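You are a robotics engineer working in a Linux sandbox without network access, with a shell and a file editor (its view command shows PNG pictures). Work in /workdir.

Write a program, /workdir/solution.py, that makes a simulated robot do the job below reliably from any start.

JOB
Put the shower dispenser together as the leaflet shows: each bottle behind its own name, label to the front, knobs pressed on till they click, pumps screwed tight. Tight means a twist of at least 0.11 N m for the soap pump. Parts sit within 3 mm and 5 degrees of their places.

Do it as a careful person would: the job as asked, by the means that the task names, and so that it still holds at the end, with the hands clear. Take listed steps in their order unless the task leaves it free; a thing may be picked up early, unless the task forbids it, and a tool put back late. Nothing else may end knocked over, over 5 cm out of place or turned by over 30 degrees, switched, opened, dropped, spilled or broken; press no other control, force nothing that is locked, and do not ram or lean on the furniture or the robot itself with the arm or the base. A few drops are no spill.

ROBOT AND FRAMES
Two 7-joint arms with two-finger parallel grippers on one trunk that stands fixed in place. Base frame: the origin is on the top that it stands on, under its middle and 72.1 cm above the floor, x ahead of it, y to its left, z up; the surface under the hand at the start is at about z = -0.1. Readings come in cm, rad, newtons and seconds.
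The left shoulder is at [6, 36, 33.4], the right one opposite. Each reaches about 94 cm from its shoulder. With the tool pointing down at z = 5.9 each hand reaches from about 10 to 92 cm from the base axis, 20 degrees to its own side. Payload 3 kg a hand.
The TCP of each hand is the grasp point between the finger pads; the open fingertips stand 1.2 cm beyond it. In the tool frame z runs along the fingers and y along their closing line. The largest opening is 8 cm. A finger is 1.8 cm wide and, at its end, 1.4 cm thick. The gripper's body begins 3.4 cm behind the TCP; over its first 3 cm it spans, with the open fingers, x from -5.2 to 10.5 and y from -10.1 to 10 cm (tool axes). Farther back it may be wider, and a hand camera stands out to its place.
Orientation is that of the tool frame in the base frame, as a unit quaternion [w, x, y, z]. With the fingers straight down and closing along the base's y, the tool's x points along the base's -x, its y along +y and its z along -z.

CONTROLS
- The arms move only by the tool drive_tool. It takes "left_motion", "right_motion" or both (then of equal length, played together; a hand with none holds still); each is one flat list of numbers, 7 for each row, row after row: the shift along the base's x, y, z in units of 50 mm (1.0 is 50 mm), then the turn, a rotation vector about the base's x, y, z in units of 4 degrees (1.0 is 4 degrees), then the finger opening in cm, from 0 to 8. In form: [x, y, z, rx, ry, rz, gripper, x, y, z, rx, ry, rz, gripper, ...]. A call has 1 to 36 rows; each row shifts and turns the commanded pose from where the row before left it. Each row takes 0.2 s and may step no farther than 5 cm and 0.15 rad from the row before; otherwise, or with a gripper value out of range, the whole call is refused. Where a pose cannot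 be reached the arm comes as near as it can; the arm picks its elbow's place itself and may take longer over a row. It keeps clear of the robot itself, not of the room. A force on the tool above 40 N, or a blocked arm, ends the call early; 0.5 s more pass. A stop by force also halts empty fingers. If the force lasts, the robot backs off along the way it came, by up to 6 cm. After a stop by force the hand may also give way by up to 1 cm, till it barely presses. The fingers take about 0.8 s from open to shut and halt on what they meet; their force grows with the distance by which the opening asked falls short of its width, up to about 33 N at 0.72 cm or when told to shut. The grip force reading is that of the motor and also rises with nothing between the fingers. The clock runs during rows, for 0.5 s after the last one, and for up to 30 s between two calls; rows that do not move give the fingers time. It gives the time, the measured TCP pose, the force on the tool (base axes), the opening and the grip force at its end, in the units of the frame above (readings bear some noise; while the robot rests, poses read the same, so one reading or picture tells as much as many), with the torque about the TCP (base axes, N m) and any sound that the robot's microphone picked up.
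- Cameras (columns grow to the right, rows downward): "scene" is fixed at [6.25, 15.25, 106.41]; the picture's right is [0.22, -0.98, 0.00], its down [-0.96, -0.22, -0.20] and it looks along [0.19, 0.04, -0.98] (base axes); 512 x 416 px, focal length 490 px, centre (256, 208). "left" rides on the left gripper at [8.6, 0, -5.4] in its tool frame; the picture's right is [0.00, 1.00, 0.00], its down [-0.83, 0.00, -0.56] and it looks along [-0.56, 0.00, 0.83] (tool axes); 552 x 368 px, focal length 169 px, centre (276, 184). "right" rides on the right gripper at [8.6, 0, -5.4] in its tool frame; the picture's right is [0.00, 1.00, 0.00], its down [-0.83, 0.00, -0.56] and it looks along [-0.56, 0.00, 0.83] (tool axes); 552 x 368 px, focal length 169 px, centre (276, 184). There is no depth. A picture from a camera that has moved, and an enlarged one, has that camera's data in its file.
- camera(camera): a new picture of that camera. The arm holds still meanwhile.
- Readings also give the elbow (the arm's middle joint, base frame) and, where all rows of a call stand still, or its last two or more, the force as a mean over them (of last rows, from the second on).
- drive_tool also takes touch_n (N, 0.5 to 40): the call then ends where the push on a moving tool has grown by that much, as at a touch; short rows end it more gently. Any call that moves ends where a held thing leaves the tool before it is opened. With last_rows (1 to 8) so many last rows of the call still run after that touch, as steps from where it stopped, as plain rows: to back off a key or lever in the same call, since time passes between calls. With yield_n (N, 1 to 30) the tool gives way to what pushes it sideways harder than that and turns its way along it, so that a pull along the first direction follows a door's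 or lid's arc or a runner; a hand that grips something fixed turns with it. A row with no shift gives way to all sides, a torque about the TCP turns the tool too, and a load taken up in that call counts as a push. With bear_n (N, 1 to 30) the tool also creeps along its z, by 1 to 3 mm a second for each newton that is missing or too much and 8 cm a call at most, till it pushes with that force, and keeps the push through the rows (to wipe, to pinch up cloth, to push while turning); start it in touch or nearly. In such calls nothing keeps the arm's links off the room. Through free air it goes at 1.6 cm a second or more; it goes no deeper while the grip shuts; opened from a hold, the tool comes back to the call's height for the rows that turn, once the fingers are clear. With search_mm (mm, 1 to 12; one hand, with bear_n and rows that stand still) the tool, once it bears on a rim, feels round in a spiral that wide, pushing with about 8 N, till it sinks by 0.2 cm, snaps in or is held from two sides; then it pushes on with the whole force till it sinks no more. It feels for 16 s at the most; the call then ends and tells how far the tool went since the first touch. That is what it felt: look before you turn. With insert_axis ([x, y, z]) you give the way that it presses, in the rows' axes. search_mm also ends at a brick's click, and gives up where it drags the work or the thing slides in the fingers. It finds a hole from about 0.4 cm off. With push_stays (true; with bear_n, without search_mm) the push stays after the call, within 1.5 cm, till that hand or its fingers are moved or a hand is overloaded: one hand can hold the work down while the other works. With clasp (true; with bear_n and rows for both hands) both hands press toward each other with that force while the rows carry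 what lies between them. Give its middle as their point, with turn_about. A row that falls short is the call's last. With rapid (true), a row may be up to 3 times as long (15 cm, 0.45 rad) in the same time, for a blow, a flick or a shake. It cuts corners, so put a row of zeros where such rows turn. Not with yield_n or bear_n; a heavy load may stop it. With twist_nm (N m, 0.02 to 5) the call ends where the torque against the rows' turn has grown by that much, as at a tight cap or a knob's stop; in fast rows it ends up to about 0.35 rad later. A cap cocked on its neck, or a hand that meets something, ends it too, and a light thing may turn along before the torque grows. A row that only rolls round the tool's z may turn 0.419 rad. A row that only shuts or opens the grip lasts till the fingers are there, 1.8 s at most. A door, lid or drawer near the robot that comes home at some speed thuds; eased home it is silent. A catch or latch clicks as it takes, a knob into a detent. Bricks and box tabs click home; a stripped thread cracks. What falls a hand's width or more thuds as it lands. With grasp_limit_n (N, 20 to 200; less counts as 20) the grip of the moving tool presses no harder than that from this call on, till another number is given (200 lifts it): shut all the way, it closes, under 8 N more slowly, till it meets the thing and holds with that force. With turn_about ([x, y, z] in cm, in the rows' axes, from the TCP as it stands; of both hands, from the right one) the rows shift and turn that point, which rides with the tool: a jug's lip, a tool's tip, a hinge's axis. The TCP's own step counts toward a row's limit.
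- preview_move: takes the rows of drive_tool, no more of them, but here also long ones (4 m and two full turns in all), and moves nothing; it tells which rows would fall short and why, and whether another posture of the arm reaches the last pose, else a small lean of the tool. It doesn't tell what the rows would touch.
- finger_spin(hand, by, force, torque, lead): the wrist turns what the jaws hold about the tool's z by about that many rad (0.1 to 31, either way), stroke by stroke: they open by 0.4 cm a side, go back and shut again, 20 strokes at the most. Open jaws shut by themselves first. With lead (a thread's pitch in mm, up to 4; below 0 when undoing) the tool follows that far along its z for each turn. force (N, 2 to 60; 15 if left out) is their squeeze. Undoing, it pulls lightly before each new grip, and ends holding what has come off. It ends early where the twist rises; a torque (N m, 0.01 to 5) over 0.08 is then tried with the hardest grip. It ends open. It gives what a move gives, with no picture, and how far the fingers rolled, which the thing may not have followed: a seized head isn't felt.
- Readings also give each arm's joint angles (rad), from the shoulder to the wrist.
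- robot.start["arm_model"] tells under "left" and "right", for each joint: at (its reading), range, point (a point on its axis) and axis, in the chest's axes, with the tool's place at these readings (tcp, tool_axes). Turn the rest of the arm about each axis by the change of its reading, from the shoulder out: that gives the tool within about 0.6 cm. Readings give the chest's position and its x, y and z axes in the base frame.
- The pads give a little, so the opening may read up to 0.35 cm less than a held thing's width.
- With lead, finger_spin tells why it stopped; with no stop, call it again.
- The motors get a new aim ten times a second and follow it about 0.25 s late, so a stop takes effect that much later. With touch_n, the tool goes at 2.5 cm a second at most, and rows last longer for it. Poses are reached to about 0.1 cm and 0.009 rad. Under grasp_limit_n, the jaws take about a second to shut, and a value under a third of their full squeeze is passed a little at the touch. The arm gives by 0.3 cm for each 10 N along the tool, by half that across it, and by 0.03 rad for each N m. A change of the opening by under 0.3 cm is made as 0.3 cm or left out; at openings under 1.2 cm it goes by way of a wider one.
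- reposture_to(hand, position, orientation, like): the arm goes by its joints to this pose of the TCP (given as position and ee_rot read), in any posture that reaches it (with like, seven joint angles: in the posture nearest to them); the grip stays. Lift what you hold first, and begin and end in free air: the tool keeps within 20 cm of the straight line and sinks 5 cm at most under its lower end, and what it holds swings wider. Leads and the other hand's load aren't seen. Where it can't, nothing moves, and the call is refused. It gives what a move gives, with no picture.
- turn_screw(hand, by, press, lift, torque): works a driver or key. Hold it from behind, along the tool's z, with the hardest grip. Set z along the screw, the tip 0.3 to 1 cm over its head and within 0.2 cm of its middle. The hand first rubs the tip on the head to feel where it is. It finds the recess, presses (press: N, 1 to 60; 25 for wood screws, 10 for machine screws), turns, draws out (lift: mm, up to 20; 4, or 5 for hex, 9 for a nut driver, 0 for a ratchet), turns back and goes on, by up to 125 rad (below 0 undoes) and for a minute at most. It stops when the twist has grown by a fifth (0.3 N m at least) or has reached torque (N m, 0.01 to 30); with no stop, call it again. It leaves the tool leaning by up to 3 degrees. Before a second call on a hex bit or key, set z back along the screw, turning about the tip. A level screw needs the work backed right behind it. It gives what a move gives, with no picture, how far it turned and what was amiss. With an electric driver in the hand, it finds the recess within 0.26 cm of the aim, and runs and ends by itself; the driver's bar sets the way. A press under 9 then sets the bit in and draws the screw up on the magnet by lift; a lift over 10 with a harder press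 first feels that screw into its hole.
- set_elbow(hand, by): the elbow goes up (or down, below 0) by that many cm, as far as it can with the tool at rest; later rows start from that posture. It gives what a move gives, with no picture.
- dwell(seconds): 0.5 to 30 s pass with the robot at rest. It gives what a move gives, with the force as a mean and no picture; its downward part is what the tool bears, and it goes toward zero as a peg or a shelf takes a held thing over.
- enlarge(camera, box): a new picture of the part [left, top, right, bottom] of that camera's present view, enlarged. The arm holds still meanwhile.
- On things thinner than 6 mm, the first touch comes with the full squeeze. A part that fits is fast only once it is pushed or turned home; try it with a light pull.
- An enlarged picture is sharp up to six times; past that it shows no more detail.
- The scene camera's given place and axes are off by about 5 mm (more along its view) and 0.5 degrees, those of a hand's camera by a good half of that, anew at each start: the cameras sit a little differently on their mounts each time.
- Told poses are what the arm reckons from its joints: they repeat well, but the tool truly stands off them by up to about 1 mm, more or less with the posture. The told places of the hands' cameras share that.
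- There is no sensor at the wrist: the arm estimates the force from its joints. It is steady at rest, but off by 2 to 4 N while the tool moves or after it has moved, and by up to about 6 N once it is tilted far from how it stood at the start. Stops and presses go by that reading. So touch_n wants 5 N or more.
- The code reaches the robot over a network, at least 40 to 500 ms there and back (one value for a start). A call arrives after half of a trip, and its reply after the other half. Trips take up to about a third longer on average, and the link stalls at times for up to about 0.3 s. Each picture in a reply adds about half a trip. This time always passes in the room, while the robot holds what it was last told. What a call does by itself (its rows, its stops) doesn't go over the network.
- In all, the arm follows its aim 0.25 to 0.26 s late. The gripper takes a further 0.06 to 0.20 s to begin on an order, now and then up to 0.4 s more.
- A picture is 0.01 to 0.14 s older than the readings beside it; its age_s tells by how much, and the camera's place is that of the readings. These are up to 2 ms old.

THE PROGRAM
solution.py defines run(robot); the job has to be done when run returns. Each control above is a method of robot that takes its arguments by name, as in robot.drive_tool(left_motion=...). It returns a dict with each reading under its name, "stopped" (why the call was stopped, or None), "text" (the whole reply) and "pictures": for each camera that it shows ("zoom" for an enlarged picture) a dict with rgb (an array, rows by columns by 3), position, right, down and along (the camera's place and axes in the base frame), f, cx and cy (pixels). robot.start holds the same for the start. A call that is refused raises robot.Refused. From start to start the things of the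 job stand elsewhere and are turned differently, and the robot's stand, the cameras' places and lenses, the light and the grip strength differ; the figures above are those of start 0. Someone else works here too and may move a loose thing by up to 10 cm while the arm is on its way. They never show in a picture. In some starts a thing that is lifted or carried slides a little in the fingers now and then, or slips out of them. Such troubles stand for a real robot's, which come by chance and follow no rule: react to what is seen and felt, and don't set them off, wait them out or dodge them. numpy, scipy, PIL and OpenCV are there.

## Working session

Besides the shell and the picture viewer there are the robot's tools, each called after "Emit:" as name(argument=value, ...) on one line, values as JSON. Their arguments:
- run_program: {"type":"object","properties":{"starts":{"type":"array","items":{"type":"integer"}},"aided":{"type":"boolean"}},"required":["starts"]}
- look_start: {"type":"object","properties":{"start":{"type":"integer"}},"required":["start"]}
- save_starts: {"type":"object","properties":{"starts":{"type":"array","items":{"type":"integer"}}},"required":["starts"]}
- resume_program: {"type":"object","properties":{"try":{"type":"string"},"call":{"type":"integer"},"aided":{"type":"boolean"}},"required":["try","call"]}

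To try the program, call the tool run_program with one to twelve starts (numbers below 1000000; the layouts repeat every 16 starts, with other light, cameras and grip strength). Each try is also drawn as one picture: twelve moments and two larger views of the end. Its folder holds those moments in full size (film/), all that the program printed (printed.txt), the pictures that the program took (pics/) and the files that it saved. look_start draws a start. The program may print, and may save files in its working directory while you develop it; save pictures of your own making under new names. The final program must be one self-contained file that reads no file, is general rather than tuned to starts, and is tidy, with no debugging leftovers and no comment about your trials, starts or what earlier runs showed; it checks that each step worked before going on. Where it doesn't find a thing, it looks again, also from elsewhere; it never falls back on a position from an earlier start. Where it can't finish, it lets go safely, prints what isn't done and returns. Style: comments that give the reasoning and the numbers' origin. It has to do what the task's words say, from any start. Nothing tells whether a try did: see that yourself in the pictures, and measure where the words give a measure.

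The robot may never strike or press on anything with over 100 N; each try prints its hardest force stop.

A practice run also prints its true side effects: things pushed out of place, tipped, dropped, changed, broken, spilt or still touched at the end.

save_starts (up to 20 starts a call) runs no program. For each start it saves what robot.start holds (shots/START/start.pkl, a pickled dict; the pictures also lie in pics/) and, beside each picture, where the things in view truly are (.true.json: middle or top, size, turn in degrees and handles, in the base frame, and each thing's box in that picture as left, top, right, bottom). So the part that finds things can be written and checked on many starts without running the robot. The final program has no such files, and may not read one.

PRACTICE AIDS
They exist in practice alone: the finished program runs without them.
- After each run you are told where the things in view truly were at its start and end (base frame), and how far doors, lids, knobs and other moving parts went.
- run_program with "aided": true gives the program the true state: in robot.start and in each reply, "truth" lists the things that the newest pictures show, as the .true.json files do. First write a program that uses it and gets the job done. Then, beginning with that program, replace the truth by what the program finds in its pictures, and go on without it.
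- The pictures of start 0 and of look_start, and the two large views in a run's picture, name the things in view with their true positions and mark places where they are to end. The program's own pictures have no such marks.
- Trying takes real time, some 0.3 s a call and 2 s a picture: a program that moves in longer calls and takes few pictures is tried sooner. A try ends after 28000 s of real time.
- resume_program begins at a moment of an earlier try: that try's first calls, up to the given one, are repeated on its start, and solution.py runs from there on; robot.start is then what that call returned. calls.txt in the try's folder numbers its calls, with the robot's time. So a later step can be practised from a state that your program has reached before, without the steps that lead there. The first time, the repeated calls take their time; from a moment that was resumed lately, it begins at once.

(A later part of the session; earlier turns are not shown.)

```bash
cd /workdir && cat src/70_eyes.py src/75_survey.py
```

```text
# ---------------------------------------------------------------------------
# Looking
# ---------------------------------------------------------------------------

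MOUNT_SPREAD = [0.4] * 3 + [0.006] * 3      # how far a hand camera sits off its given place (cm, rad)
POSTURE_SPREAD = [0.03] * 3 + [0.0007] * 3  # how far the told pose errs from one posture to the next


class Eyes:
    """Takes pictures, calibrates the hand cameras, and finds and measures things."""

    def __init__(self, body):
        self.body, self.room, self.robot = body, body.room, body.robot
        self.mount_error = {camera: np.zeros(6) for camera in (*HANDS, "scene")}

    def view(self, picture, camera):
        body = self.body
        view = View(picture, camera, self.mount_error[camera], body.opening(camera) if camera in HANDS else None)
        view.colours = Colours(view.rgb)
        # A hand camera sees its own hand from so near that balls are no use for that.
        balls = [body.arms[hand].balls(body.joints(hand)) if hand == camera else body.balls(hand) for hand in HANDS]
        view.robot = robot_pixels(view, body.fixed, (np.vstack([centres[0] for centres, _ in balls]),
                                                     np.hstack([radii for _, radii in balls])))
        return view

    def wide(self, camera):
        self.body.settle()
        return self.view(self.robot.camera(camera=camera)["pictures"][camera], camera)

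    def close(self, hand, points, spare=1.0):
        """An enlarged picture from the hand's camera that takes in these points, and spare cm round them."""
        self.body.settle()
        start = self.robot.start["pictures"][hand]
        size = np.array(start["rgb"].shape[1::-1])
        seen = apply(inverse(self.body.tool(hand) @ MOUNT @ nudge(self.mount_error[hand])), points)
        depth = np.maximum(seen[:, 2:], 2)
        low, high = (np.clip(end((seen[:, :2] + side * spare) / depth * start["f"], 0) + size / 2, 0, size)
                     for end, side in ((np.min, -1), (np.max, 1)))
        extent = np.ceil(size * np.clip(np.max((high - low) / size), 1 / 6, 1))     # sharp up to six times
        corner = np.clip(np.round((low + high - extent) / 2), 0, size - extent)
        reply = self.robot.enlarge(camera=hand, box=[int(v) for v in (*corner, *(corner + extent))])
        return self.view(reply["pictures"]["zoom"], hand)

    def stand_over(self, hand, spot, heights, yaws, pitches=(0.0, 0.3), behind=(0.0, 0.35)):
        """Bring the hand's camera over a spot, or a share of its height behind it. False if it can't."""
        poses = []
        for height, yaw, pitch, back in itertools.product(heights, yaws, pitches, behind):
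            eye = shift(*spot[:2], self.room.level + height) @ spin(z=yaw) @ shift(x=-back * height)
            poses.append(frame(eye[:3, 3]) @ pointing_down(yaw, pitch) @ frame(-MOUNT[:3, 3]))
        body = self.body
        poses, blocks = np.array(poses), body.surroundings()
        poses = poses[body.travel_slack(poses, body.travel_balls(hand), blocks) > 0]
        costs, joints = body.follow(hand, poses[:, None], blocks)
        for k in np.argsort(costs)[:3]:
            if np.isfinite(costs[k]):
                try:
                    body.travel(hand, joints[k, 0])
                    return True
                except Trouble as trouble:
                    print(f"looking: {trouble}")
        return False

    # -- calibration ------------------------------------------------------------

    def find_fingers(self, hand, views):
        """A first calibration: shift the camera until the fingers' edges lie on those that all views share."""
        view = views[0]
        slopes = [np.dstack([cv2.Sobel(v.smooth(0.8), -1, *order) for order in ((1, 0), (0, 1))]) for v in views]
        shared = np.mean([np.tanh(2 * np.linalg.norm(slope, axis=2)) for slope in slopes], 0)
        dark = np.mean([v.colours["dark"] for v in views], 0)
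        edges, pads = [], []
        for shape, pose in view.fingers():
            to_camera = inverse(view.told) @ pose
            edges.append(apply(to_camera, shape.points[shape.edges_from(inverse(to_camera)[:3, 3])[::3]]))
            pad = shape.solids[0]
            pads.append(apply(to_camera, pad.mean(0) + 0.7 * (pad - pad.mean(0))))
        trials = np.array(list(itertools.product(np.arange(-1.2, 1.21, 0.1), repeat=3)))
        score = sum(sample(image, view.pixels(np.vstack(points) - trials[:, None])).mean(1)
                    for image, points in ((shared, edges), (0.5 * dark, pads)))
        self.mount_error[hand][:3] = trials[score.argmax()]

    def finger_views(self, hand):
        pad = apply(shift(y=self.body.opening(hand) / 2), FINGER.solids[0])
        return [self.close(hand, apply(self.body.tool(hand), pad * (1, side, 1)), 1.2) for side in (1, -1)]

    def calibrate(self, finger_views, thing, views):
        """Fit both cameras' mounts, and the table's height, to the fingers and to one thing seen from all round."""
        def camera(view, x, posture=0):
            first = 6 * HANDS.index(view.camera)
            return inverse(view.told @ nudge(x[first:first + 6] + posture))

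        sightings = [Sighting(view, shape, lambda x, v=view, p=pose: camera(v, x) @ p, weight=0.3)
                     for view in finger_views for shape, pose in view.fingers()]
        sightings += [Sighting(view, thing.shape, screens=self.room.placed([thing]),
                               locate=lambda x, v=view, k=18 + 6 * k: camera(v, x, x[k:k + 6]) @ thing.pose @ nudge(x[12:18]))
                      for k, view in enumerate(views)]
        spread = 2 * MOUNT_SPREAD + [2, 2, 1, 0.001, 0.001, 0.2] + len(views) * POSTURE_SPREAD
        x = np.zeros(len(spread))
        x[:12] = np.hstack([self.mount_error[hand] for hand in HANDS])
        x = fit(sightings[:-len(views)], spread[:12] + [0] * (len(x) - 12), (0.25, 0.1), x)
        x = fit(sightings[-len(views):], [0] * 12 + spread[12:18] + [0] * (len(x) - 18), (1.6, 0.8, 0.4), x)
        x = fit(sightings, spread, (0.2, 0, 0), x)
        for k, hand in enumerate(HANDS):
            self.mount_error[hand][:] = x[6 * k:6 * k + 6]
        support = [sighting.support(x) for sighting in sightings[-len(views):]]
        thing.pose = thing.pose @ nudge(x[12:18])
        return float(np.median(support))

    # -- finding and measuring ----------------------------------------------------

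    def judge(self, thing, pose, views, hidden):
        """Mean likeness over the views that show that place; one glimpse of it counts for little."""
        scores, shares = np.array([likeness(view, thing, pose, mask) for view, mask in zip(views, hidden)]).T
        return float(scores @ shares ** 2 / (np.sum(shares ** 2) + 0.15))

    def hidden(self, view, thing):
        return view.robot | covered(view, self.room.placed([thing, *thing.bearers]))

    def search(self, thing, views, rests=None):
        """The best (score, pose) for the thing in these pictures, leaving out what known things explain."""
        hidden = [self.hidden(view, thing) for view in views]
        if thing.colour == "dark":
            plates = [(PLATE, pose) for shape, pose in self.body.fixed if shape is FOOT]
            hidden = [mask | covered(view, plates) for view, mask in zip(views, hidden)]
        top = [(Shape([box(2 - TABLE_DEEP, -1.5, 1.5 - self.room.width / 2, self.room.width / 2 - 1.5, -1, 0)], 99),
                self.room.table)]
        hidden = [mask | ~covered(view, top) for view, mask in zip(views, hidden)]
        headings = heading(self.room.table) + rad(np.arange(-130, -49, 4)) if thing.shape is LEAFLET else None
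        found = []
        for rest in rests or thing.rests[:1]:
            for view, mask in zip(views, hidden):
                for _, pose in search_view(view, thing, rest, self.room.level, mask, headings)[:4]:
                    found.append((self.judge(thing, pose, views, hidden), pose))
        best = (0.0, None)
        for _, pose in sorted(found, key=lambda entry: -entry[0])[:4]:
            pose, support = self.measure(thing, pose, views, reaches=(1.5, 0.7, 0))
            score = self.judge(thing, pose, views, hidden) * (0.6 + 0.5 * support)
            best = max(best, (score, pose), key=lambda entry: entry[0])
        return best

    def measure(self, thing, pose, views, spread=(2, 2, 0.02, 0, 0, 0.3), reaches=(0.8, 0.3, 0), axes=None):
        """Refine a pose on the pictures' edges: (pose, share of edges found). spread is in the frame axes."""
        axes = frame(pose[:3, 3]) if axes is None else axes
        local = inverse(axes) @ pose
        screens = self.room.placed([thing])
        sightings = [Sighting(view, thing.shape, lambda x, v=view: inverse(v.pose) @ axes @ nudge(x) @ local,
                              screens, 0.05 if view.camera == "scene" else 1.0) for view in views]
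        x = fit(sightings, spread, reaches)
        support = [sighting.support(x) for sighting in sightings]
        counts = [len(sighting.points) * sighting.weight + 1e-6 for sighting in sightings]
        return axes @ nudge(x) @ local, float(np.average(support, weights=counts))


# ---------------------------------------------------------------------------
# Keeping track of where things are
# ---------------------------------------------------------------------------

def patch(half_wide, y, low, high):
    """Sample points on an upright face."""
    return np.array([(x, y, z) for x in np.linspace(-half_wide, half_wide, 9) for z in np.linspace(low, high, 5)])


class Survey:
    """Finds the kit on the table, and keeps the things' poses up to date."""

    FOUND = 0.3         # a search score that only the thing itself reaches

    def __init__(self, kit, eyes):
        self.kit, self.eyes, self.body, self.room = kit, eyes, eyes.body, eyes.room

    def begin(self):
        kit, room, eyes = self.kit, self.room, self.eyes
        first = [eyes.view(picture, camera) for camera, picture in eyes.robot.start["pictures"].items()]
        room.table, room.width = find_table(first)
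        for hand in HANDS:
            self.body.rise(hand)
        views = self.overview()
        for hand in HANDS:
            eyes.find_fingers(hand, [view for view in first + views if view.camera == hand])
        room.table, room.width = find_table([view for view in first + views if view.camera != "scene"])
        views += [view for view in first if view.camera == "scene"]
        dump('survey.pkl', [raw(v) for v in views]) #DEV
        self.find((kit.leaflet, kit.caddy), views)
        room.cruise = BOTTLE_HIGH
        views += self.calibrate()
        room.level = kit.caddy.pose[2, 3]
        self.find((*kit.bottles, kit.bar, kit.dish, *kit.pumps), views)
        self.find_rack(views)
        self.find(kit.knobs, views)
        for t in kit.things: print(t.name, P(t.pose), getattr(t, 'facing', '')) #DEV

    def overview(self):
        """Pictures nearly straight down, from over four spots of the table."""
        room, eyes, views = self.room, self.eyes, []
        for hand, across in (("left", 30), ("right", -4), ("right", -32), ("left", 10)):
            yaws = heading(room.table) + rad([-50, -25, 0, 25, 50])
            if eyes.stand_over(hand, apply(room.table, (-46, across, 0)), (44, 50), yaws, (0.3, 0.5), (0, 0.15)):
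                views.append(eyes.wide(hand))
        return views

    def find(self, things, views):
        for thing in things:
            score, pose = self.eyes.search(thing, views)
            print('find', thing.name, round(score, 2), P(pose)) #DEV
            self.note(thing, pose if score > self.FOUND else None, views)

    def note(self, thing, pose, views):
        """Take a newly found pose. Of those that look alike, keep the one nearest to the old."""
        if pose is not None and thing.pose is not None and apart(pose, thing.pose) < 1.2:
            turned = heading(inverse(thing.pose) @ pose)
            pose = pose @ spin(z=(wrap(turned, thing.period) if thing.period else 0) - turned)
        if thing.shape is BOTTLE and (pose is None or thing.pose is None or apart(pose, thing.pose) > 1.2
                                      or angle_between(pose, thing.pose) > 0.25):
            thing.facing = False
        thing.pose = pose
        if thing.shape is BOTTLE and pose is not None:
            self.read_label(thing, views)

    def find_rack(self, views):
        """The rack is as brown as the table, so it is found from the pumps that stand in it."""
        kit = self.kit
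        spots = np.array([pump.pose[:2, 3] for pump in kit.pumps if pump.pose is not None])
        if len(spots) == 3:
            along = np.linalg.svd(spots - spots.mean(0))[2][0]
            guess = shift(*spots.mean(0), self.room.level) @ spin(z=np.arctan2(along[1], along[0]))
            kit.rack.pose = self.eyes.measure(kit.rack, guess, views, (0.3, 0.3, 0, 0, 0, 0.03), (0.4, 0))[0]
            for pump in kit.pumps:
                pump.bearers = [kit.rack]

    def calibrate(self):
        """Both hand cameras see their own fingers, and the caddy from its front left and front right."""
        eyes, caddy, fingers, views, around = self.eyes, self.kit.caddy, [], [], []
        for hand in HANDS:
            front = heading(caddy.pose) + np.pi / 2
            for heights, yaws, behind in (((23, 27), (-75, -55, -35), (0.1, 0.4, 0.7)),
                                          ((23, 27), (10, 30, 50), (0.6, 0.8))):
                if eyes.stand_over(hand, caddy.middle, heights, front + rad(yaws), (-0.2, 0, 0.25), behind):
                    views.append(eyes.close(hand, caddy.corners(), 1.5))
                fingers += eyes.finger_views(hand)
            around.append(eyes.wide(hand))
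        dump('cal.pkl', [[raw(v) for v in vs] for vs in (fingers, views, around)]) #DEV
        support = eyes.calibrate(fingers, caddy, views)
        print('cal', support, {h: np.round(e * [1, 1, 1, 57, 57, 57], 2) for h, e in eyes.mount_error.items()}, P(caddy.pose)) #DEV
        self.read_names(views)
        return around

    def face_colour(self, thing, pose, points, colour, views):
        """How much a face that looks along -y has this colour, and how many pixels show it."""
        total = pixels = 0.0
        spots = apply(pose, points)
        for view in views:
            sight = view.pose[:3, 3] - spots.mean(0)
            slant = -unit(sight) @ pose[:3, 1]
            shown = view.shows(spots, self.room.placed([thing]))
            shown &= sample(view.robot.astype(np.uint8), view.project(spots)) == 0
            if slant > 0.2 and shown.mean() > 0.5 and view.camera != "scene":
                area = np.ptp(points, axis=0)[[0, 2]].prod() * slant * shown.mean() * view.f ** 2 / (sight @ sight)
                total += area * sample(view.colours[colour], view.project(spots[shown])).mean()
                pixels += area
        return total / max(pixels, 1e-6), pixels

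    def read_names(self, views):
        """Each name plate has the colour of its bottle."""
        caddy, bottles = self.kit.caddy, self.kit.bottles
        shares = np.array([[self.face_colour(caddy, caddy.pose @ shift(x), patch(2.7, -0.8, 2.9, 3.7), bottle.colour,
                                             views)[0] for x in (-PITCH, 0, PITCH)] for bottle in bottles])
        print('names', shares.round(2).tolist()) #DEV
        order = max(itertools.permutations(range(3)), key=lambda slots: shares[range(3), slots].sum())
        if np.sort(shares[range(3), order])[1] > 0.25:
            for bottle, slot in zip(bottles, order):
                bottle.seats = [shift((slot - 1) * PITCH, ROW_Y, FLOOR)]

    def read_label(self, bottle, views):
        """Turn the bottle's pose so that -y is the side with the label, or the only side not seen bare."""
        sides = [bottle.pose @ spin(z=k * np.pi / 2) for k in range(4)]
        bare, pixels = np.array([self.face_colour(bottle, side, patch(1.5, -2.62, 5.3, 7.2), bottle.colour, views)
                                 for side in sides]).T
        print('   label', bottle.name, bare, pixels.round()) #DEV
        possible = (pixels < 12) | (bare < 0.65)
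        labelled = (pixels >= 12) & (bare < 0.35)
        for evidence in (labelled, possible):
            if evidence.sum() == 1:
                bottle.pose, bottle.facing = sides[evidence.argmax()], True
                return

    def look_from_sides(self, thing, done):
        """Take oblique pictures of a thing, going round from the robot's side, until done(views)."""
        eyes, views = self.eyes, []
        hands = sorted(HANDS, key=lambda hand: abs(np.linalg.norm(thing.middle - self.body.arms[hand].shoulder) - 55))
        for side in (0, 90, -90, 180):
            yaws = heading(self.room.table) + rad(side + np.array([0, 25, -25]))
            for hand in hands:
                if eyes.stand_over(hand, thing.middle, (23, 30), yaws, (-0.2, 0.1), (0.45, 0.7)):
                    views.append(eyes.close(hand, thing.corners(), 2.0))
                    if done(views):
                        return True
                    break
        return False

    def find_label(self, bottle):
        def seen(views):
            self.find([bottle], views)
            return bottle.facing or bottle.pose is None

        if not bottle.facing and not (self.look_from_sides(bottle, seen) and bottle.facing):
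            raise Trouble(f"the label of the {bottle.name} was not seen")

    def measure_caddy(self, views, reaches=(0.6, 0.2, 0)):
        caddy = self.kit.caddy
        pose, support = self.eyes.measure(caddy, caddy.pose, views, (1, 1, 0.03, 0, 0, 0.1), reaches)
        print('   caddy', P(inverse(caddy.pose) @ pose), round(support, 2)) #DEV
        if support < 0.3:
            raise Trouble("the caddy is not where it was")
        self.kit.move_caddy(pose)
```

```bash
cd /workdir && cat src/78_handle.py src/80_job.py; cat runs/018_start2/printed.txt | cut -c1-260; cat dev/fake.py dev/lib.py dev/t3.py dev/mont.py
```

```text
# ---------------------------------------------------------------------------
# Taking parts and setting them down
# ---------------------------------------------------------------------------

class Handling:
    GAPE = 1.4          # how much wider than a part the fingers open to take it
    LOOSE = 0.7         # ... and to let it go
    TOUCH = 7.0         # N; the force estimate is off by up to 4 N in motion

    def __init__(self, survey):
        self.survey, self.kit, self.eyes, self.body, self.room = survey, survey.kit, survey.eyes, survey.body, survey.room

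    def clear_of(self, part, pose, tool):
        """How far the hand has to go straight up to be off the part, or the part out of what it stands in."""
        fingers = apply(pose, part.shape.corners)[:, 2].max() - tool[2, 3] + 1.9
        caddy = self.kit.caddy.pose
        if min(apart(pose, caddy @ seat) for seat in part.seats) < 4:
            return max(fingers, part.entry + 0.6)
        if part.shape is PUMP and tilt(pose) < 0.5:
            return TUBE + 0.8
        return fingers

    def dips(self, hand, part, poses, holds, spare):
        """Body.dips for each pose of the part and hold on it. Equal tool poses are planned once."""
        goals = np.array(poses) @ np.array(holds)
        keys = np.round(goals[:, :3].reshape(len(goals), -1), 2) + 0.0
        _, first, back = np.unique(keys, axis=0, return_index=True, return_inverse=True)
        costs, joints = self.body.dips(hand, goals[first], self.clear_of(part, poses[0], goals[0]),
                                       part.width + spare, self.body.surroundings(part))
        return costs[back.ravel()], joints[back.ravel()]

    def ways(self, part, targets):
        """(cost, hand, hold, postures) for taking the part so that it can go to a target, best first."""
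        found = []
        for hand in HANDS:
            holds = [hold for _, hold in part.holds]
            costs, joints = self.dips(hand, part, [part.pose], holds, self.GAPE)
            usable = np.flatnonzero(np.isfinite(costs))
            if len(usable):
                ends = self.dips(hand, part, targets * len(usable), [holds[k] for k in usable for _ in targets], self.LOOSE)[0]
                found += [(part.holds[k][0] + costs[k] + end, hand, holds[k], joints[k])
                          for k, end in zip(usable, ends.reshape(len(usable), -1).min(1)) if np.isfinite(end)]
        return sorted(found, key=lambda way: way[0])

    def way_in(self, hand, part, pose, hold, joints, spare):
        """Postures from travelling height down to the hold on the part, or None."""
        body = self.body
        balls = np.vstack([HAND_BALLS, finger_balls(part.width + spare)])
        way = body.way_out(hand, joints[1], balls, self.room.blocks([part], [(part.shape, pose)]),
                           load_balls(part.shape, inverse(hold)), body.surroundings(part))
        return way and [*way[::-1], joints[0]]

    def come_near(self, hand, way):
        """Travel to the start of a way in. Its tool poses from there, or None if the robot won't go it."""
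        if way is None:
            return None
        try:
            self.body.travel(hand, way[0], [joints for leg in zip(way, way[1:]) for joints in np.linspace(*leg, 3)])
        except NoWay as reason:
            print('   no way', reason) #DEV
            return None
        poses = list(self.body.arms[hand].tool_pose(way))
        return poses[1:] if self.body.can_glide(hand, poses[1:] + poses[-2::-1]) else None

    def take(self, part, ways):
        """Grip and lift the part in the first of these ways that the robot can go. Returns the hand."""
        body, eyes = self.body, self.eyes
        for cost, hand, hold, joints in ways[:8]:
            print('take', part.name, hand, round(cost, 2), P(hold), joints[0]) #DEV
            poses = self.come_near(hand, self.way_in(hand, part, part.pose, hold, joints, self.GAPE))
            if poses:
                break
        else:
            raise NoWay(f"the {part.name} is out of reach")
        body.set_opening(hand, part.width + self.GAPE)
        planned = part.pose
        body.descend(hand, poses[:-1])
        print('   legs', len(poses), 'drift', body.joints(hand) - joints[1]) #DEV
        view = eyes.close(hand, part.corners(), 2.0)
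        self.survey.find([part], [view])
        show(view, [(part.shape, planned if part.pose is None else part.pose)], 'pick') #DEV
        if part.pose is None or apart(part.pose, planned) > 1.2 or angle_between(part.pose, planned) > 0.25:
            raise Trouble(f"the {part.name} is not where it was")
        body.glide_exactly(hand, shift(z=apart(*poses[-2:])) @ part.pose @ hold)
        body.glide(hand, part.pose @ hold, speed=2.5, touch_n=self.TOUCH)
        grip = inverse(body.tool(hand)) @ part.pose
        body.set_opening(hand, 0, wait=3)
        print('   width', body.opening(hand)) #DEV
        if not -0.5 < body.opening(hand) - part.width < 0.3:
            raise Trouble(f"the fingers did not close on the {part.name}")
        body.load[hand], part.seat = (part, grip), None
        body.rise(hand)
        self.measure_grip(hand)
        return hand

    def measure_grip(self, hand):
        """See how the part really sits in the fingers. The pads leave it little play but along their faces."""
        body, (part, grip) = self.body, self.body.load[hand]
        body.settle()
        tool = body.tool(hand)
        part.pose = tool @ grip
        view = self.eyes.close(hand, part.corners(), 1.0)
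        spread = (0.3, 0.05, 0.1, 0.02, 0.05, 0.05 if part.period else 0)
        part.pose, support = self.eyes.measure(part, part.pose, [view], spread, (0.6, 0.2, 0, 0), axes=tool)
        body.load[hand] = part, inverse(tool) @ part.pose
        d = body.load[hand][1] @ inverse(grip); print('   grip', d[:3, 3], np.degrees(turn_vector(d[:3, :3])), round(support, 2)) #DEV
        show(view, [(part.shape, part.pose)], 'grip') #DEV

    def bring(self, hand, targets):
        """Carry the load to just over the handiest of these poses; returns its index."""
        part, grip = self.body.load[hand]
        raised = [shift(z=0.2) @ target for target in targets]
        costs, joints = self.dips(hand, part, raised, [inverse(grip)], self.LOOSE)
        for k in np.argsort(costs)[:min(5, np.isfinite(costs).sum())]:
            poses = self.come_near(hand, self.way_in(hand, part, raised[k], inverse(grip), joints[k], self.LOOSE))
            if poses:
                self.body.descend(hand, poses[:-1])
                print('   legs', len(poses), 'drift', self.body.joints(hand) - joints[k, 1], joints[k, 1]) #DEV
                return k
        raise NoWay(f"the {part.name} cannot be brought to its place as it is held")

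    def insert(self, hand):
        body, eyes, caddy = self.body, self.eyes, self.kit.caddy
        part = body.load[hand][0]
        seat = part.seats[self.bring(hand, [caddy.pose @ seat for seat in part.seats])]
        self.measure_grip(hand)
        view = eyes.close(hand, caddy.corners(), 1.0)
        self.survey.measure_caddy([view])
        show(view, [(CADDY, caddy.pose)], 'caddy') #DEV
        goal = caddy.pose @ seat @ inverse(body.load[hand][1])
        body.glide_exactly(hand, shift(z=part.entry + 0.4) @ goal)
        reply = body.step(hand, (0, 0, -part.entry - 0.4 - 0.5), speed=1.5, touch_n=self.TOUCH)
        print('   lowered', P(inverse(caddy.pose @ seat) @ body.tool(hand) @ body.load[hand][1]), body.force(hand), reply["stopped"]) #DEV
        return seat

    def release(self, hand):
        body, (part, grip) = self.body, self.body.load[hand]
        part.pose, body.load[hand] = body.tool(hand) @ grip, None
        body.set_opening(hand, part.width + self.LOOSE, wait=3)


# ---------------------------------------------------------------------------
# The job
# ---------------------------------------------------------------------------

class Job:
    def __init__(self, robot):
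        self.kit = Kit()
        self.room = Room(self.kit.things)
        self.body = Body(robot, self.room)
        self.eyes = Eyes(self.body)
        self.survey = Survey(self.kit, self.eyes)
        self.handling = Handling(self.survey)
        self.robot = robot

    def put(self, part):
        handling, caddy = self.handling, self.kit.caddy
        self.survey.find_label(part)
        hand = handling.take(part, handling.ways(part, [caddy.pose @ seat for seat in part.seats]))
        return hand, handling.insert(hand)


find leaflet 0.63 [59.09 -24.82 -0.00 yaw -83.7 tilt 0.0]
find caddy 0.76 [40.57 -19.71 -0.01 yaw -81.5 tilt 0.0]
cal 0.7556303162382568 {'left': array([ 0.23,  0.22, -0.3 ,  0.19, -0.06, -0.2 ]), 'right': array([-0.03,  0.1 ,  0.66,  0.12, -0.2 ,  0.04]), 'scene': array([0., 0., 0., 0., 0., 0.])} [40.73 -19.82 -0.19 yaw -81.4 tilt 0.0]
names [[0.53, 0.0, 0.0], [0.0, 0.84, 0.0], [0.0, 0.0, 0.54]]
find shampoo bottle 0.56 [23.46 5.89 -0.21 yaw 21.4 tilt 0.0]
   label shampoo bottle [1. 0. 0. 0.] [193.   0.   0.   0.]
find conditioner bottle 0.75 [26.06 17.10 -0.20 yaw 22.8 tilt 0.0]
   label conditioner bottle [1. 0. 0. 0.] [76.  0.  0. 12.]
find body wash bottle 0.7 [15.83 -12.82 -0.21 yaw 73.9 tilt 0.0]
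   label body wash bottle [1. 1. 0. 1.] [153.  29.   0.  83.]
find locking bar 0.66 [39.54 8.30 0.69 yaw 96.3 tilt 0.0]
find drip dish 0.75 [29.38 -40.50 -0.19 yaw 105.0 tilt 0.0]
find pump 0.57 [45.94 -41.40 9.18 yaw -83.6 tilt 0.0]
find pump 0.55 [46.66 -48.36 9.20 yaw -86.7 tilt 0.0]
find pump 0.54 [47.42 -55.31 9.20 yaw -86.7 tilt 0.0]
find knob 0.71 [39.25 -51.74 -0.20 yaw 1.6 tilt 0.0]
find knob 0.71 [38.34 -38.40 -0.20 yaw 0.0 tilt 0.0]
leaflet [59.09 -24.82 -0.00 yaw -83.7 tilt 0.0] 
caddy [40.73 -19.82 -0.19 yaw -81.4 tilt 0.0] 
rack [46.61 -48.30 -0.19 yaw -83.3 tilt 0.0] 
drip dish [29.38 -40.50 -0.19 yaw 105.0 tilt 0.0] True
shampoo bottle [23.46 5.89 -0.21 yaw 21.4 tilt 0.0] False
conditioner bottle [26.06 17.10 -0.20 yaw -67.2 tilt 0.0] True
body wash bottle [15.83 -12.82 -0.21 yaw -106.1 tilt 0.0] True
locking bar [39.54 8.30 0.69 yaw 96.3 tilt 0.0] True
knob [39.25 -51.74 -0.20 yaw 1.6 tilt 0.0] True
knob [38.34 -38.40 -0.20 yaw 0.0 tilt 0.0] True
pump [45.94 -41.40 9.18 yaw -83.6 tilt 0.0] True
pump [46.66 -48.36 9.20 yaw -86.7 tilt 0.0] True
pump [47.42 -55.31 9.20 yaw -86.7 tilt 0.0] True
checkpoint a call 39
59.44166707992554 18.905810547
take drip dish left 1.62 [3.50 1.85 1.95 yaw -0.0 tilt 180.0] [ 1.3   1.14 -0.    1.09 -0.    0.92 -0.01]
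   legs 2 drift [-0.27  0.05  0.42  0.   -0.48  0.04  0.19]
find drip dish 0.45 [29.38 -40.44 -0.21 yaw 104.9 tilt 0.0]
   width 0.2
   grip [-0.01  0.04  0.06] [ 0.34 -0.15 -0.06] 0.73
   legs 2 drift [-0.04  0.    0.04 -0.   -0.04  0.    0.03] [ 1.06  0.58 -0.    1.99 -0.    0.57 -0.36]
   grip [ 0.01 -0.01 -0.  ] [ 0.16  0.11 -0.03] 0.73
   caddy [0.07 0.07 0.02 yaw -0.0 tilt 0.0] 0.76
   lowered [-0.14 0.02 3.50 yaw -0.4 tilt 0.8] [ 0.  -1.4  0.6] stopped in row 5 (left hand): the force on the tool changed by as much as was asked; the commanded pose now lies on the row's line, as far along as the tool got
checkpoint 0 call 69
113.86510491371155 21.374363095
find shampoo bottle 0.67 [23.40 5.77 -0.19 yaw 23.9 tilt 0.0]
   label shampoo bottle [0. 0. 0. 0.] [   0.    0.    0. 1781.]
take shampoo bottle right 0.06 [0.00 0.00 10.70 yaw -90.0 tilt 180.0] [ 1.11  0.17  0.06  2.56 -0.02  0.41  0.78]
   legs 2 drift [-0.04  0.    0.04 -0.   -0.01 -0.    0.01]
find shampoo bottle 0.66 [23.36 5.75 -0.20 yaw 23.8 tilt 0.0]
   label shampoo bottle [0. 0. 0. 0.] [1793.    0.    0.    0.]
   width 2.22
   grip [-0.15 -0.03  0.03] [-0.    0.42 -0.81] 0.84
   legs 2 drift [-0.05 -0.    0.05 -0.    0.01  0.   -0.  ] [ 0.77 -0.04 -0.2   2.64 -0.03  0.54  0.46]
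   grip [ 0.04  0.02 -0.01] [-0.09 -0.15  0.17] 0.84
   caddy [0.00 -0.10 0.02 yaw 0.1 tilt 0.0] 0.7
   lowered [-0.05 0.06 0.14 yaw 0.0 tilt 0.5] [0.9 1.4 1.6] stopped in row 17 (right hand): the force on the tool changed by as much as was asked; the commanded pose now lies on the row's line, as far along as the tool got
checkpoint 1 call 102
170.9735426902771 23.180421224
take conditioner bottle right 0.1 [0.00 0.00 10.70 yaw -90.0 tilt 180.0] [ 1.21  0.41  0.    2.16 -0.    0.57  0.81]
   legs 2 drift [-0.03 -0.    0.03  0.   -0.02 -0.    0.01]
find conditioner bottle 0.72 [26.06 17.02 -0.18 yaw 23.5 tilt 0.0]
   label conditioner bottle [0. 0. 0. 0.] [1803.    0.    0.    0.]
   width 2.22
   grip [ 0.01 -0.09  0.02] [-0.22  0.02 -0.17] 0.84
   legs 2 drift [-0.02 -0.    0.02  0.    0.   -0.   -0.  ] [ 0.42 -0.11  0.    2.71 -0.    0.53  0.27]
   grip [ 0.01  0.01 -0.01] [-0.08  0.02  0.11] 0.84
   caddy [-0.02 -0.04 0.04 yaw -0.1 tilt 0.0] 0.7
   lowered [-0.06 -0.02 0.12 yaw 0.5 tilt 0.4] [ 1.2  0.1 -0.1] stopped in row 17 (right hand): the force on the tool changed by as much as was asked; the commanded pose now lies on the row's line, as far along as the tool got
checkpoint 2 call 132
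228.91478443145752 24.94367979
take body wash bottle left 0.19 [0.00 0.00 10.70 yaw -120.0 tilt 180.0] [ 1.37  0.27 -0.    2.41 -0.    0.47  0.57]
   legs 2 drift [-0.18  0.    0.18  0.   -0.06  0.    0.05]
find body wash bottle 0.71 [15.86 -12.75 -0.23 yaw 74.9 tilt 0.0]
   label body wash bottle [0. 0. 0. 0.] [1243.    0.    0.    0.]
   width 2.38
   grip [-0.09  0.01  0.07] [-0.13 -0.02 -0.45] 0.81
   legs 2 drift [-0.    0.    0.01 -0.01 -0.    0.01  0.01] [1.02 0.74 0.   1.41 0.   0.99 0.64]
   grip [-0.08  0.01  0.02] [-0.17  0.57 -0.42] 0.83
   caddy [-0.07 0.09 0.01 yaw -0.1 tilt 0.0] 0.66
   lowered [-0.00 0.07 0.03 yaw 0.1 tilt 0.0] [-0.9  0.5 -0.2] stopped in row 17 (left hand): the force on the tool changed by as much as was asked; the commanded pose now lies on the row's line, as far along as the tool got
checkpoint 3 call 164
280.653933763504 26.757301059
take locking bar left 0.25 [0.00 0.00 1.33 yaw -0.0 tilt 180.0] [ 0.66  0.41  0.02  2.56 -0.05  0.17 -0.73]
   legs 2 drift [-0.01 -0.    0.01 -0.   -0.01  0.01  0.01]
find locking bar 0.68 [39.62 8.17 0.68 yaw 96.3 tilt 0.0]
   width 3.96
   grip [-0.01  0.01  0.03] [-0.22  0.34 -0.01] 0.82
   legs 2 drift [-0.02 -0.    0.02  0.   -0.01 -0.01  0.01] [ 0.98  0.57  0.    1.75  0.01  0.81 -0.44]
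   grip [0.02 0.03 0.02] [-0.2   0.12  0.13] 0.83
   caddy [0.29 -0.10 0.00 yaw -0.6 tilt 0.0] 0.45
   lowered [-0.01 -0.00 2.89 yaw -0.0 tilt 0.5] [ 0.1 -0.3 -1.2] stopped in row 4 (left hand): the force on the tool changed by as much as was asked; the commanded pose now lies on the row's line, as far along as the tool got
checkpoint 4 call 192
319.2131299972534 28.304749752
from lib import *
class Fake:
    class Refused(Exception): pass
    def __init__(s,st): s.start=st
def true_pose(t):
    T=shift(t['centre'][0],t['centre'][1],t['foot_top_z'][0])@spin(z=rad(t['yaw']))
    return T@shift(0,1,TUBE) if 'pump' in t['name'] else T
def fake_job(s):
    st,T=shot(s);j=Job(Fake(st))
    first=[j.eyes.view(p,c) for c,p in st['pictures'].items()]
    j.room.table,j.room.width=find_table(first)
    by=lambda n:[true_pose(t) for t in T if n in t['name']]
    for n,ts in (('caddy',[j.kit.caddy]),('leaflet',[j.kit.leaflet]),('dish',[j.kit.dish]),('shampoo',j.kit.bottles[:1]),('condi',j.kit.bottles[1:2]),('body',j.kit.bottles[2:]),('bar',[j.kit.bar]),('knob',j.kit.knobs),('pump',j.kit.pumps)):
        for t,p in zip(ts,by(n)): t.pose=p
    j.room.level=j.kit.caddy.pose[2,3];j.room.unseen=0
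    j.kit.rack.pose=shift(*np.mean([p.pose[:2,3] for p in j.kit.pumps],0),j.room.level)@spin(z=heading(j.kit.pumps[0].pose))
    return j
def load(r,cal=None):
    v=View(r,r['camera'],r['cal'] if cal is None else cal.get(r['camera'],np.zeros(6)),r['opening']);v.colours=Colours(v.rgb);v.robot=np.unpackbits(r['robot'])[:v.rgb[...,0].size].reshape(v.rgb.shape[:2])>0;return v
import sys,glob,pickle,json,os,time
sys.path.insert(0,'/workdir/dev')
for _f in sorted(glob.glob('/workdir/src/*.py')): exec(compile(open(_f).read(),_f,'exec'))
exec(open('/workdir/dev/hook.py').read())
from mont import mont
np.set_printoptions(precision=3,suppress=True,linewidth=180)
def draw(ss,x,scale=1):
    ims={}
    for s in ss:
        im=ims.setdefault(id(s.view),cv2.resize(s.view.rgb,None,fx=scale,fy=scale));s.search(x,0)
        if len(s.points)==0: continue
        su=s.pull(s.moved(x),1.2)[1]
        for p,q in zip(s.start,su): cv2.circle(im,tuple((((p+.5)*scale-.5)*8).astype(int)),6,(0,255,0) if q>.4 else (0,80,255),-1,cv2.LINE_AA,3)
    return list(ims.values())
def overlay(v,placed,scale=1):
    return draw([Sighting(v,sh,lambda x,T=T:inverse(v.pose)@T) for sh,T in placed],None,scale)[0]
def shot(s):
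    st=pickle.load(open(f'/workdir/shots/{s}/start.pkl','rb'));T={}
    for d in os.listdir('/workdir/shots'):
      if int(d)%16==s%16:
        for c in ('scene','left','right'):
            for t in json.load(open(f'/workdir/shots/{d}/pics/000_{c}.true.json'))['things']: T[(t['name'],tuple(t['centre']))]=t
    return st,list(T.values())
from fake import *
for s in map(int,sys.argv[1:]):
    j=fake_job(s);b=j.body;t0=time.time();out=[];k=j.kit;H=j.handling;j.room.cruise=BOTTLE_HIGH
    for i,t in enumerate(k.bottles): t.seats=[shift((i-1)*PITCH,ROW_Y,FLOOR)]
    for t in k.parts:
        if t.pose is not None:
            w=H.ways(t,[k.caddy.pose@x for x in t.seats]);r='---'
            for n,(c,h,g,q) in enumerate(w[:8]):
                way=H.way_in(h,t,t.pose,g,q,H.GAPE)
                if way: r=f"#{n} {h[0]}{c:.1f}/{180-np.degrees(tilt(g)):.0f}/{len(way)-2}";break
            out.append(f"{t.name[:2]} {len(w)} "+r)
        t.seat=t.seats[0];k.move_caddy(k.caddy.pose)
    print(s,' | '.join(out).replace('#0 ',''),round(time.time()-t0,1))
import sys
from PIL import Image
def mont(files,out,cols,scale=1.0):
    ims=[Image.open(f).convert('RGB') if isinstance(f,str) else Image.fromarray(f) for f in files]
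    ims=[i.resize((int(i.width*scale),int(i.height*scale)),Image.LANCZOS) for i in ims]
    w=max(i.width for i in ims);h=max(i.height for i in ims)
    rows=(len(ims)+cols-1)//cols
    M=Image.new('RGB',(w*cols,h*rows))
    for k,i in enumerate(ims): M.paste(i,((k%cols)*w,(k//cols)*h))
    M.save(out)
if __name__=="__main__":
    mont(sys.argv[4:],sys.argv[1],int(sys.argv[2]),float(sys.argv[3]))
```

```bash
cd /workdir && ls runs/018_start2 runs/018_start2/pics | head -150 | tr '\n' ' '; sed -n '60,70p;183,192p' runs/018_start2/trace.txt | cut -c1-330; python dev/mont.py /tmp/m.png 2 1 runs/018_start2/v004_caddy.jpg runs/018_start2/v020_caddy.jpg runs/018_start2/v019_grip.jpg runs/018_start2/v016_caddy.jpg
```

```text
runs/018_start2: cal.pkl calls.txt ck_0.pkl ck_1.pkl ck_2.pkl ck_3.pkl ck_4.pkl ck_a.pkl film film.png pics printed.txt solution.py survey.pkl trace.txt v001_pick.jpg v002_grip.jpg v003_grip.jpg v004_caddy.jpg v005_pick.jpg v006_grip.jpg v007_grip.jpg v008_caddy.jpg v009_pick.jpg v010_grip.jpg v011_grip.jpg v012_caddy.jpg v013_pick.jpg v014_grip.jpg v015_grip.jpg v016_caddy.jpg v017_pick.jpg v018_grip.jpg v019_grip.jpg v020_caddy.jpg  runs/018_start2/pics: 000_left.json 000_left.png 000_right.json 000_right.png 000_scene.json 000_scene.png 004_left.json 004_left.png 009_right.json 009_right.png 013_right.json 013_right.png 018_left.json 018_left.png 022_zoom.json 022_zoom.png 023_zoom.json 023_zoom.png 024_zoom.json 024_zoom.png 028_zoom.json 028_zoom.png 029_zoom.json 029_zoom.png 030_zoom.json 030_zoom.png 031_left.json 031_left.png 038_zoom.json 038_zoom.png 039_zoom.json 039_zoom.png 040_zoom.json 040_zoom.png 044_zoom.json 044_zoom.png 045_zoom.json 045_zoom.png 046_zoom.json 046_zoom.png 047_right.json 047_right.png 056_zoom.json 056_zoom.png 067_zoom.json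 067_zoom.png 075_zoom.json 075_zoom.png 076_zoom.json 076_zoom.png 090_zoom.json 090_zoom.png 099_zoom.json 099_zoom.png 109_zoom.json 109_zoom.png 115_zoom.json 115_zoom.png 116_zoom.json 116_zoom.png 133_zoom.json 133_zoom.png 143_zoom.json 143_zoom.png 150_zoom.json 150_zoom.png 151_zoom.json 151_zoom.png 168_zoom.json 168_zoom.png 178_zoom.json 178_zoom.png 186_zoom.json 186_zoom.png 187_zoom.json 187_zoom.png 201_zoom.json 201_zoom.png 211_zoom.json 211_zoom.png 217_zoom.json 217_zoom.png 218_zoom.json 218_zoom.png 60 106.9 dwell {'seconds': 0.5} -> [57.99, -35.98, 48.05] F [1.3, -0.8, 0.2] M [0.06, -0.05, -0.17] w 8.0 0.1 
61 None enlarge {'camera': 'left', 'box': [155, 119, 478, 334]} -> None F None M None w None None 
62 None enlarge {'camera': 'left', 'box': [80, 53, 552, 368]} -> None F None M None w None None 
63 109.0 drive_tool {'left_motion': ([0.04, -0.06, -0.32, -0.11, -0.09, -0.09], 3, 0.0)} -> [35.55, -17.1, 6.32] F [-0.3, -0.2, 0.3] M [0.05, 0.1, 0.16] w 0.2 31.7 left joints allow a turn about the tool's z of: [3.84, -2.967]
64 110.4 drive_tool {'left_motion': ([0.07, -0.07, -0.02, -0.11, -0.09, -0.09], 3, 0.0)} -> [35.68, -17.2, 6.3] F [0.3, -0.7, 0.4] M [0.08, 0.19, 0.18] w 0.2 32.2 left joints allow a turn about the tool's z of: [3.84, -2.967]
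65 111.7 drive_tool {'left_motion': ([-0.06, 0.03, 0.0, -0.11, -0.09, -0.09], 3, 0.0)} -> [35.68, -17.19, 6.3] F [0.1, -1.6, -0.9] M [0.16, 0.16, 0.17] w 0.2 32.0 left joints allow a turn about the tool's z of: [3.84, -2.967]
66 113.4 drive_tool {'left_motion': ([0.0, 0.0, -4.4, 0.0, 0.0, 0.0], 15, 0.0), 'touch_n': 7.0} -> [35.62, -17.28, 5.85] F [0.0, -1.4, 0.6] M [-0.08, -0.05, 0.08] w 0.22 31.9 left joints allow a turn about the tool's z of: [3.84, -2.967] | stopped in row 5 (left hand): the force on the tool changed by as much as was asked; the c
67 115.1 drive_tool {'left_motion': ([0.0, 0.0, 0.0, 0.0, 0.0, 0.0], 4, 1.0)} -> [35.64, -17.16, 5.76] F [0.1, 1.6, -1.5] M [-0.23, 0.03, 0.1] w 1.02 0.0 left joints allow a turn about the tool's z of: [3.84, -2.967]
68 116.1 drive_tool {'left_motion': ([0.0, 0.0, 0.86, 0.0, 0.0, 0.0], 1, 1.0)} -> [35.64, -17.22, 6.63] F [-1.9, 0.5, -1.7] M [-0.12, -0.21, 0.04] w 1.02 0.0 left joints allow a turn about the tool's z of: [3.84, -2.967]
69 118.0 drive_tool {'left_motion': ([-0.16, 0.1, 12.39, 0.47, 0.2, 0.49], 6, 1.0)} -> [35.47, -17.1, 18.99] F [0.3, -0.9, -0.5] M [0.1, 0.11, 0.2] w 1.02 0.2 left joints allow a turn about the tool's z of: [3.84, -2.967]
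70 121.5 reposture_to {'hand': 'left', 'position': [37.99, 36.01, 48.0]} -> [37.97, 36.04, 48.03] F [0.6, -0.8, -1.5] M [0.1, -0.03, 0.08] w 1.02 0.0 
183 318.2 dwell {'seconds': 0.5} -> [-3.08, -87.19, 47.96] F [1.4, -0.1, 0.6] M [0.0, 0.19, -0.07] w 3.12 0.0 
184 None enlarge {'camera': 'left', 'box': [18, 0, 513, 330]} -> None F None M None w None None 
185 None enlarge {'camera': 'left', 'box': [25, 0, 475, 300]} -> None F None M None w None None 
186 320.3 drive_tool {'left_motion': ([-0.09, -0.33, -0.42, 0.09, 0.3, -0.45], 3, 0.0)} -> [42.88, -19.75, 14.25] F [-0.7, 0.7, -2.3] M [-0.16, -0.11, 0.14] w 3.96 31.8 left joints allow a turn about the tool's z of: [3.665, -2.967]
187 321.6 drive_tool {'left_motion': ([0.0, -0.06, -0.08, 0.04, -0.11, 0.04], 3, 0.0)} -> [42.88, -19.82, 14.1] F [-0.7, 0.9, -1.9] M [-0.21, -0.07, 0.22] w 3.96 32.1 left joints allow a turn about the tool's z of: [3.665, -2.967]
188 322.9 drive_tool {'left_motion': ([0.0, 0.01, 0.07, -0.03, -0.2, 0.04], 3, 0.0)} -> [42.87, -19.82, 14.18] F [-1.1, 0.9, -2.3] M [-0.16, -0.13, 0.26] w 3.96 32.1 left joints allow a turn about the tool's z of: [3.665, -2.967]
189 324.5 drive_tool {'left_motion': ([0.0, 0.0, -3.8, 0.0, 0.0, 0.0], 13, 0.0), 'touch_n': 7.0} -> [42.88, -19.83, 13.76] F [0.1, -0.3, -1.2] M [-0.09, -0.17, 0.39] w 3.96 32.1 left joints allow a turn about the tool's z of: [3.665, -2.967] | stopped in row 4 (left hand): the force on the tool changed by as much as was asked; t
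190 326.2 drive_tool {'left_motion': ([0.0, 0.0, 0.0, 0.0, 0.0, 0.0], 4, 4.7)} -> [42.88, -19.83, 13.76] F [-0.1, -0.3, -1.1] M [-0.03, -0.16, 0.37] w 4.68 0.1 left joints allow a turn about the tool's z of: [3.665, -2.967]
191 327.1 drive_tool {'left_motion': ([0.0, 0.0, 0.81, 0.0, 0.0, 0.0], 1, 4.7)} -> [42.93, -19.82, 14.58] F [-1.6, 0.1, -1.3] M [0.01, -0.28, 0.34] w 4.68 0.0 left joints allow a turn about the tool's z of: [3.665, -2.967]
192 328.4 drive_tool {'left_motion': ([0.0, 0.33, 3.74, 0.14, 0.34, 0.41], 2, 4.7)} -> [42.91, -19.46, 18.35] F [-2.1, 0.2, -1.4] M [-0.03, -0.23, 0.01] w 4.68 0.2 left joints allow a turn about the tool's z of: [3.665, -2.967]
```

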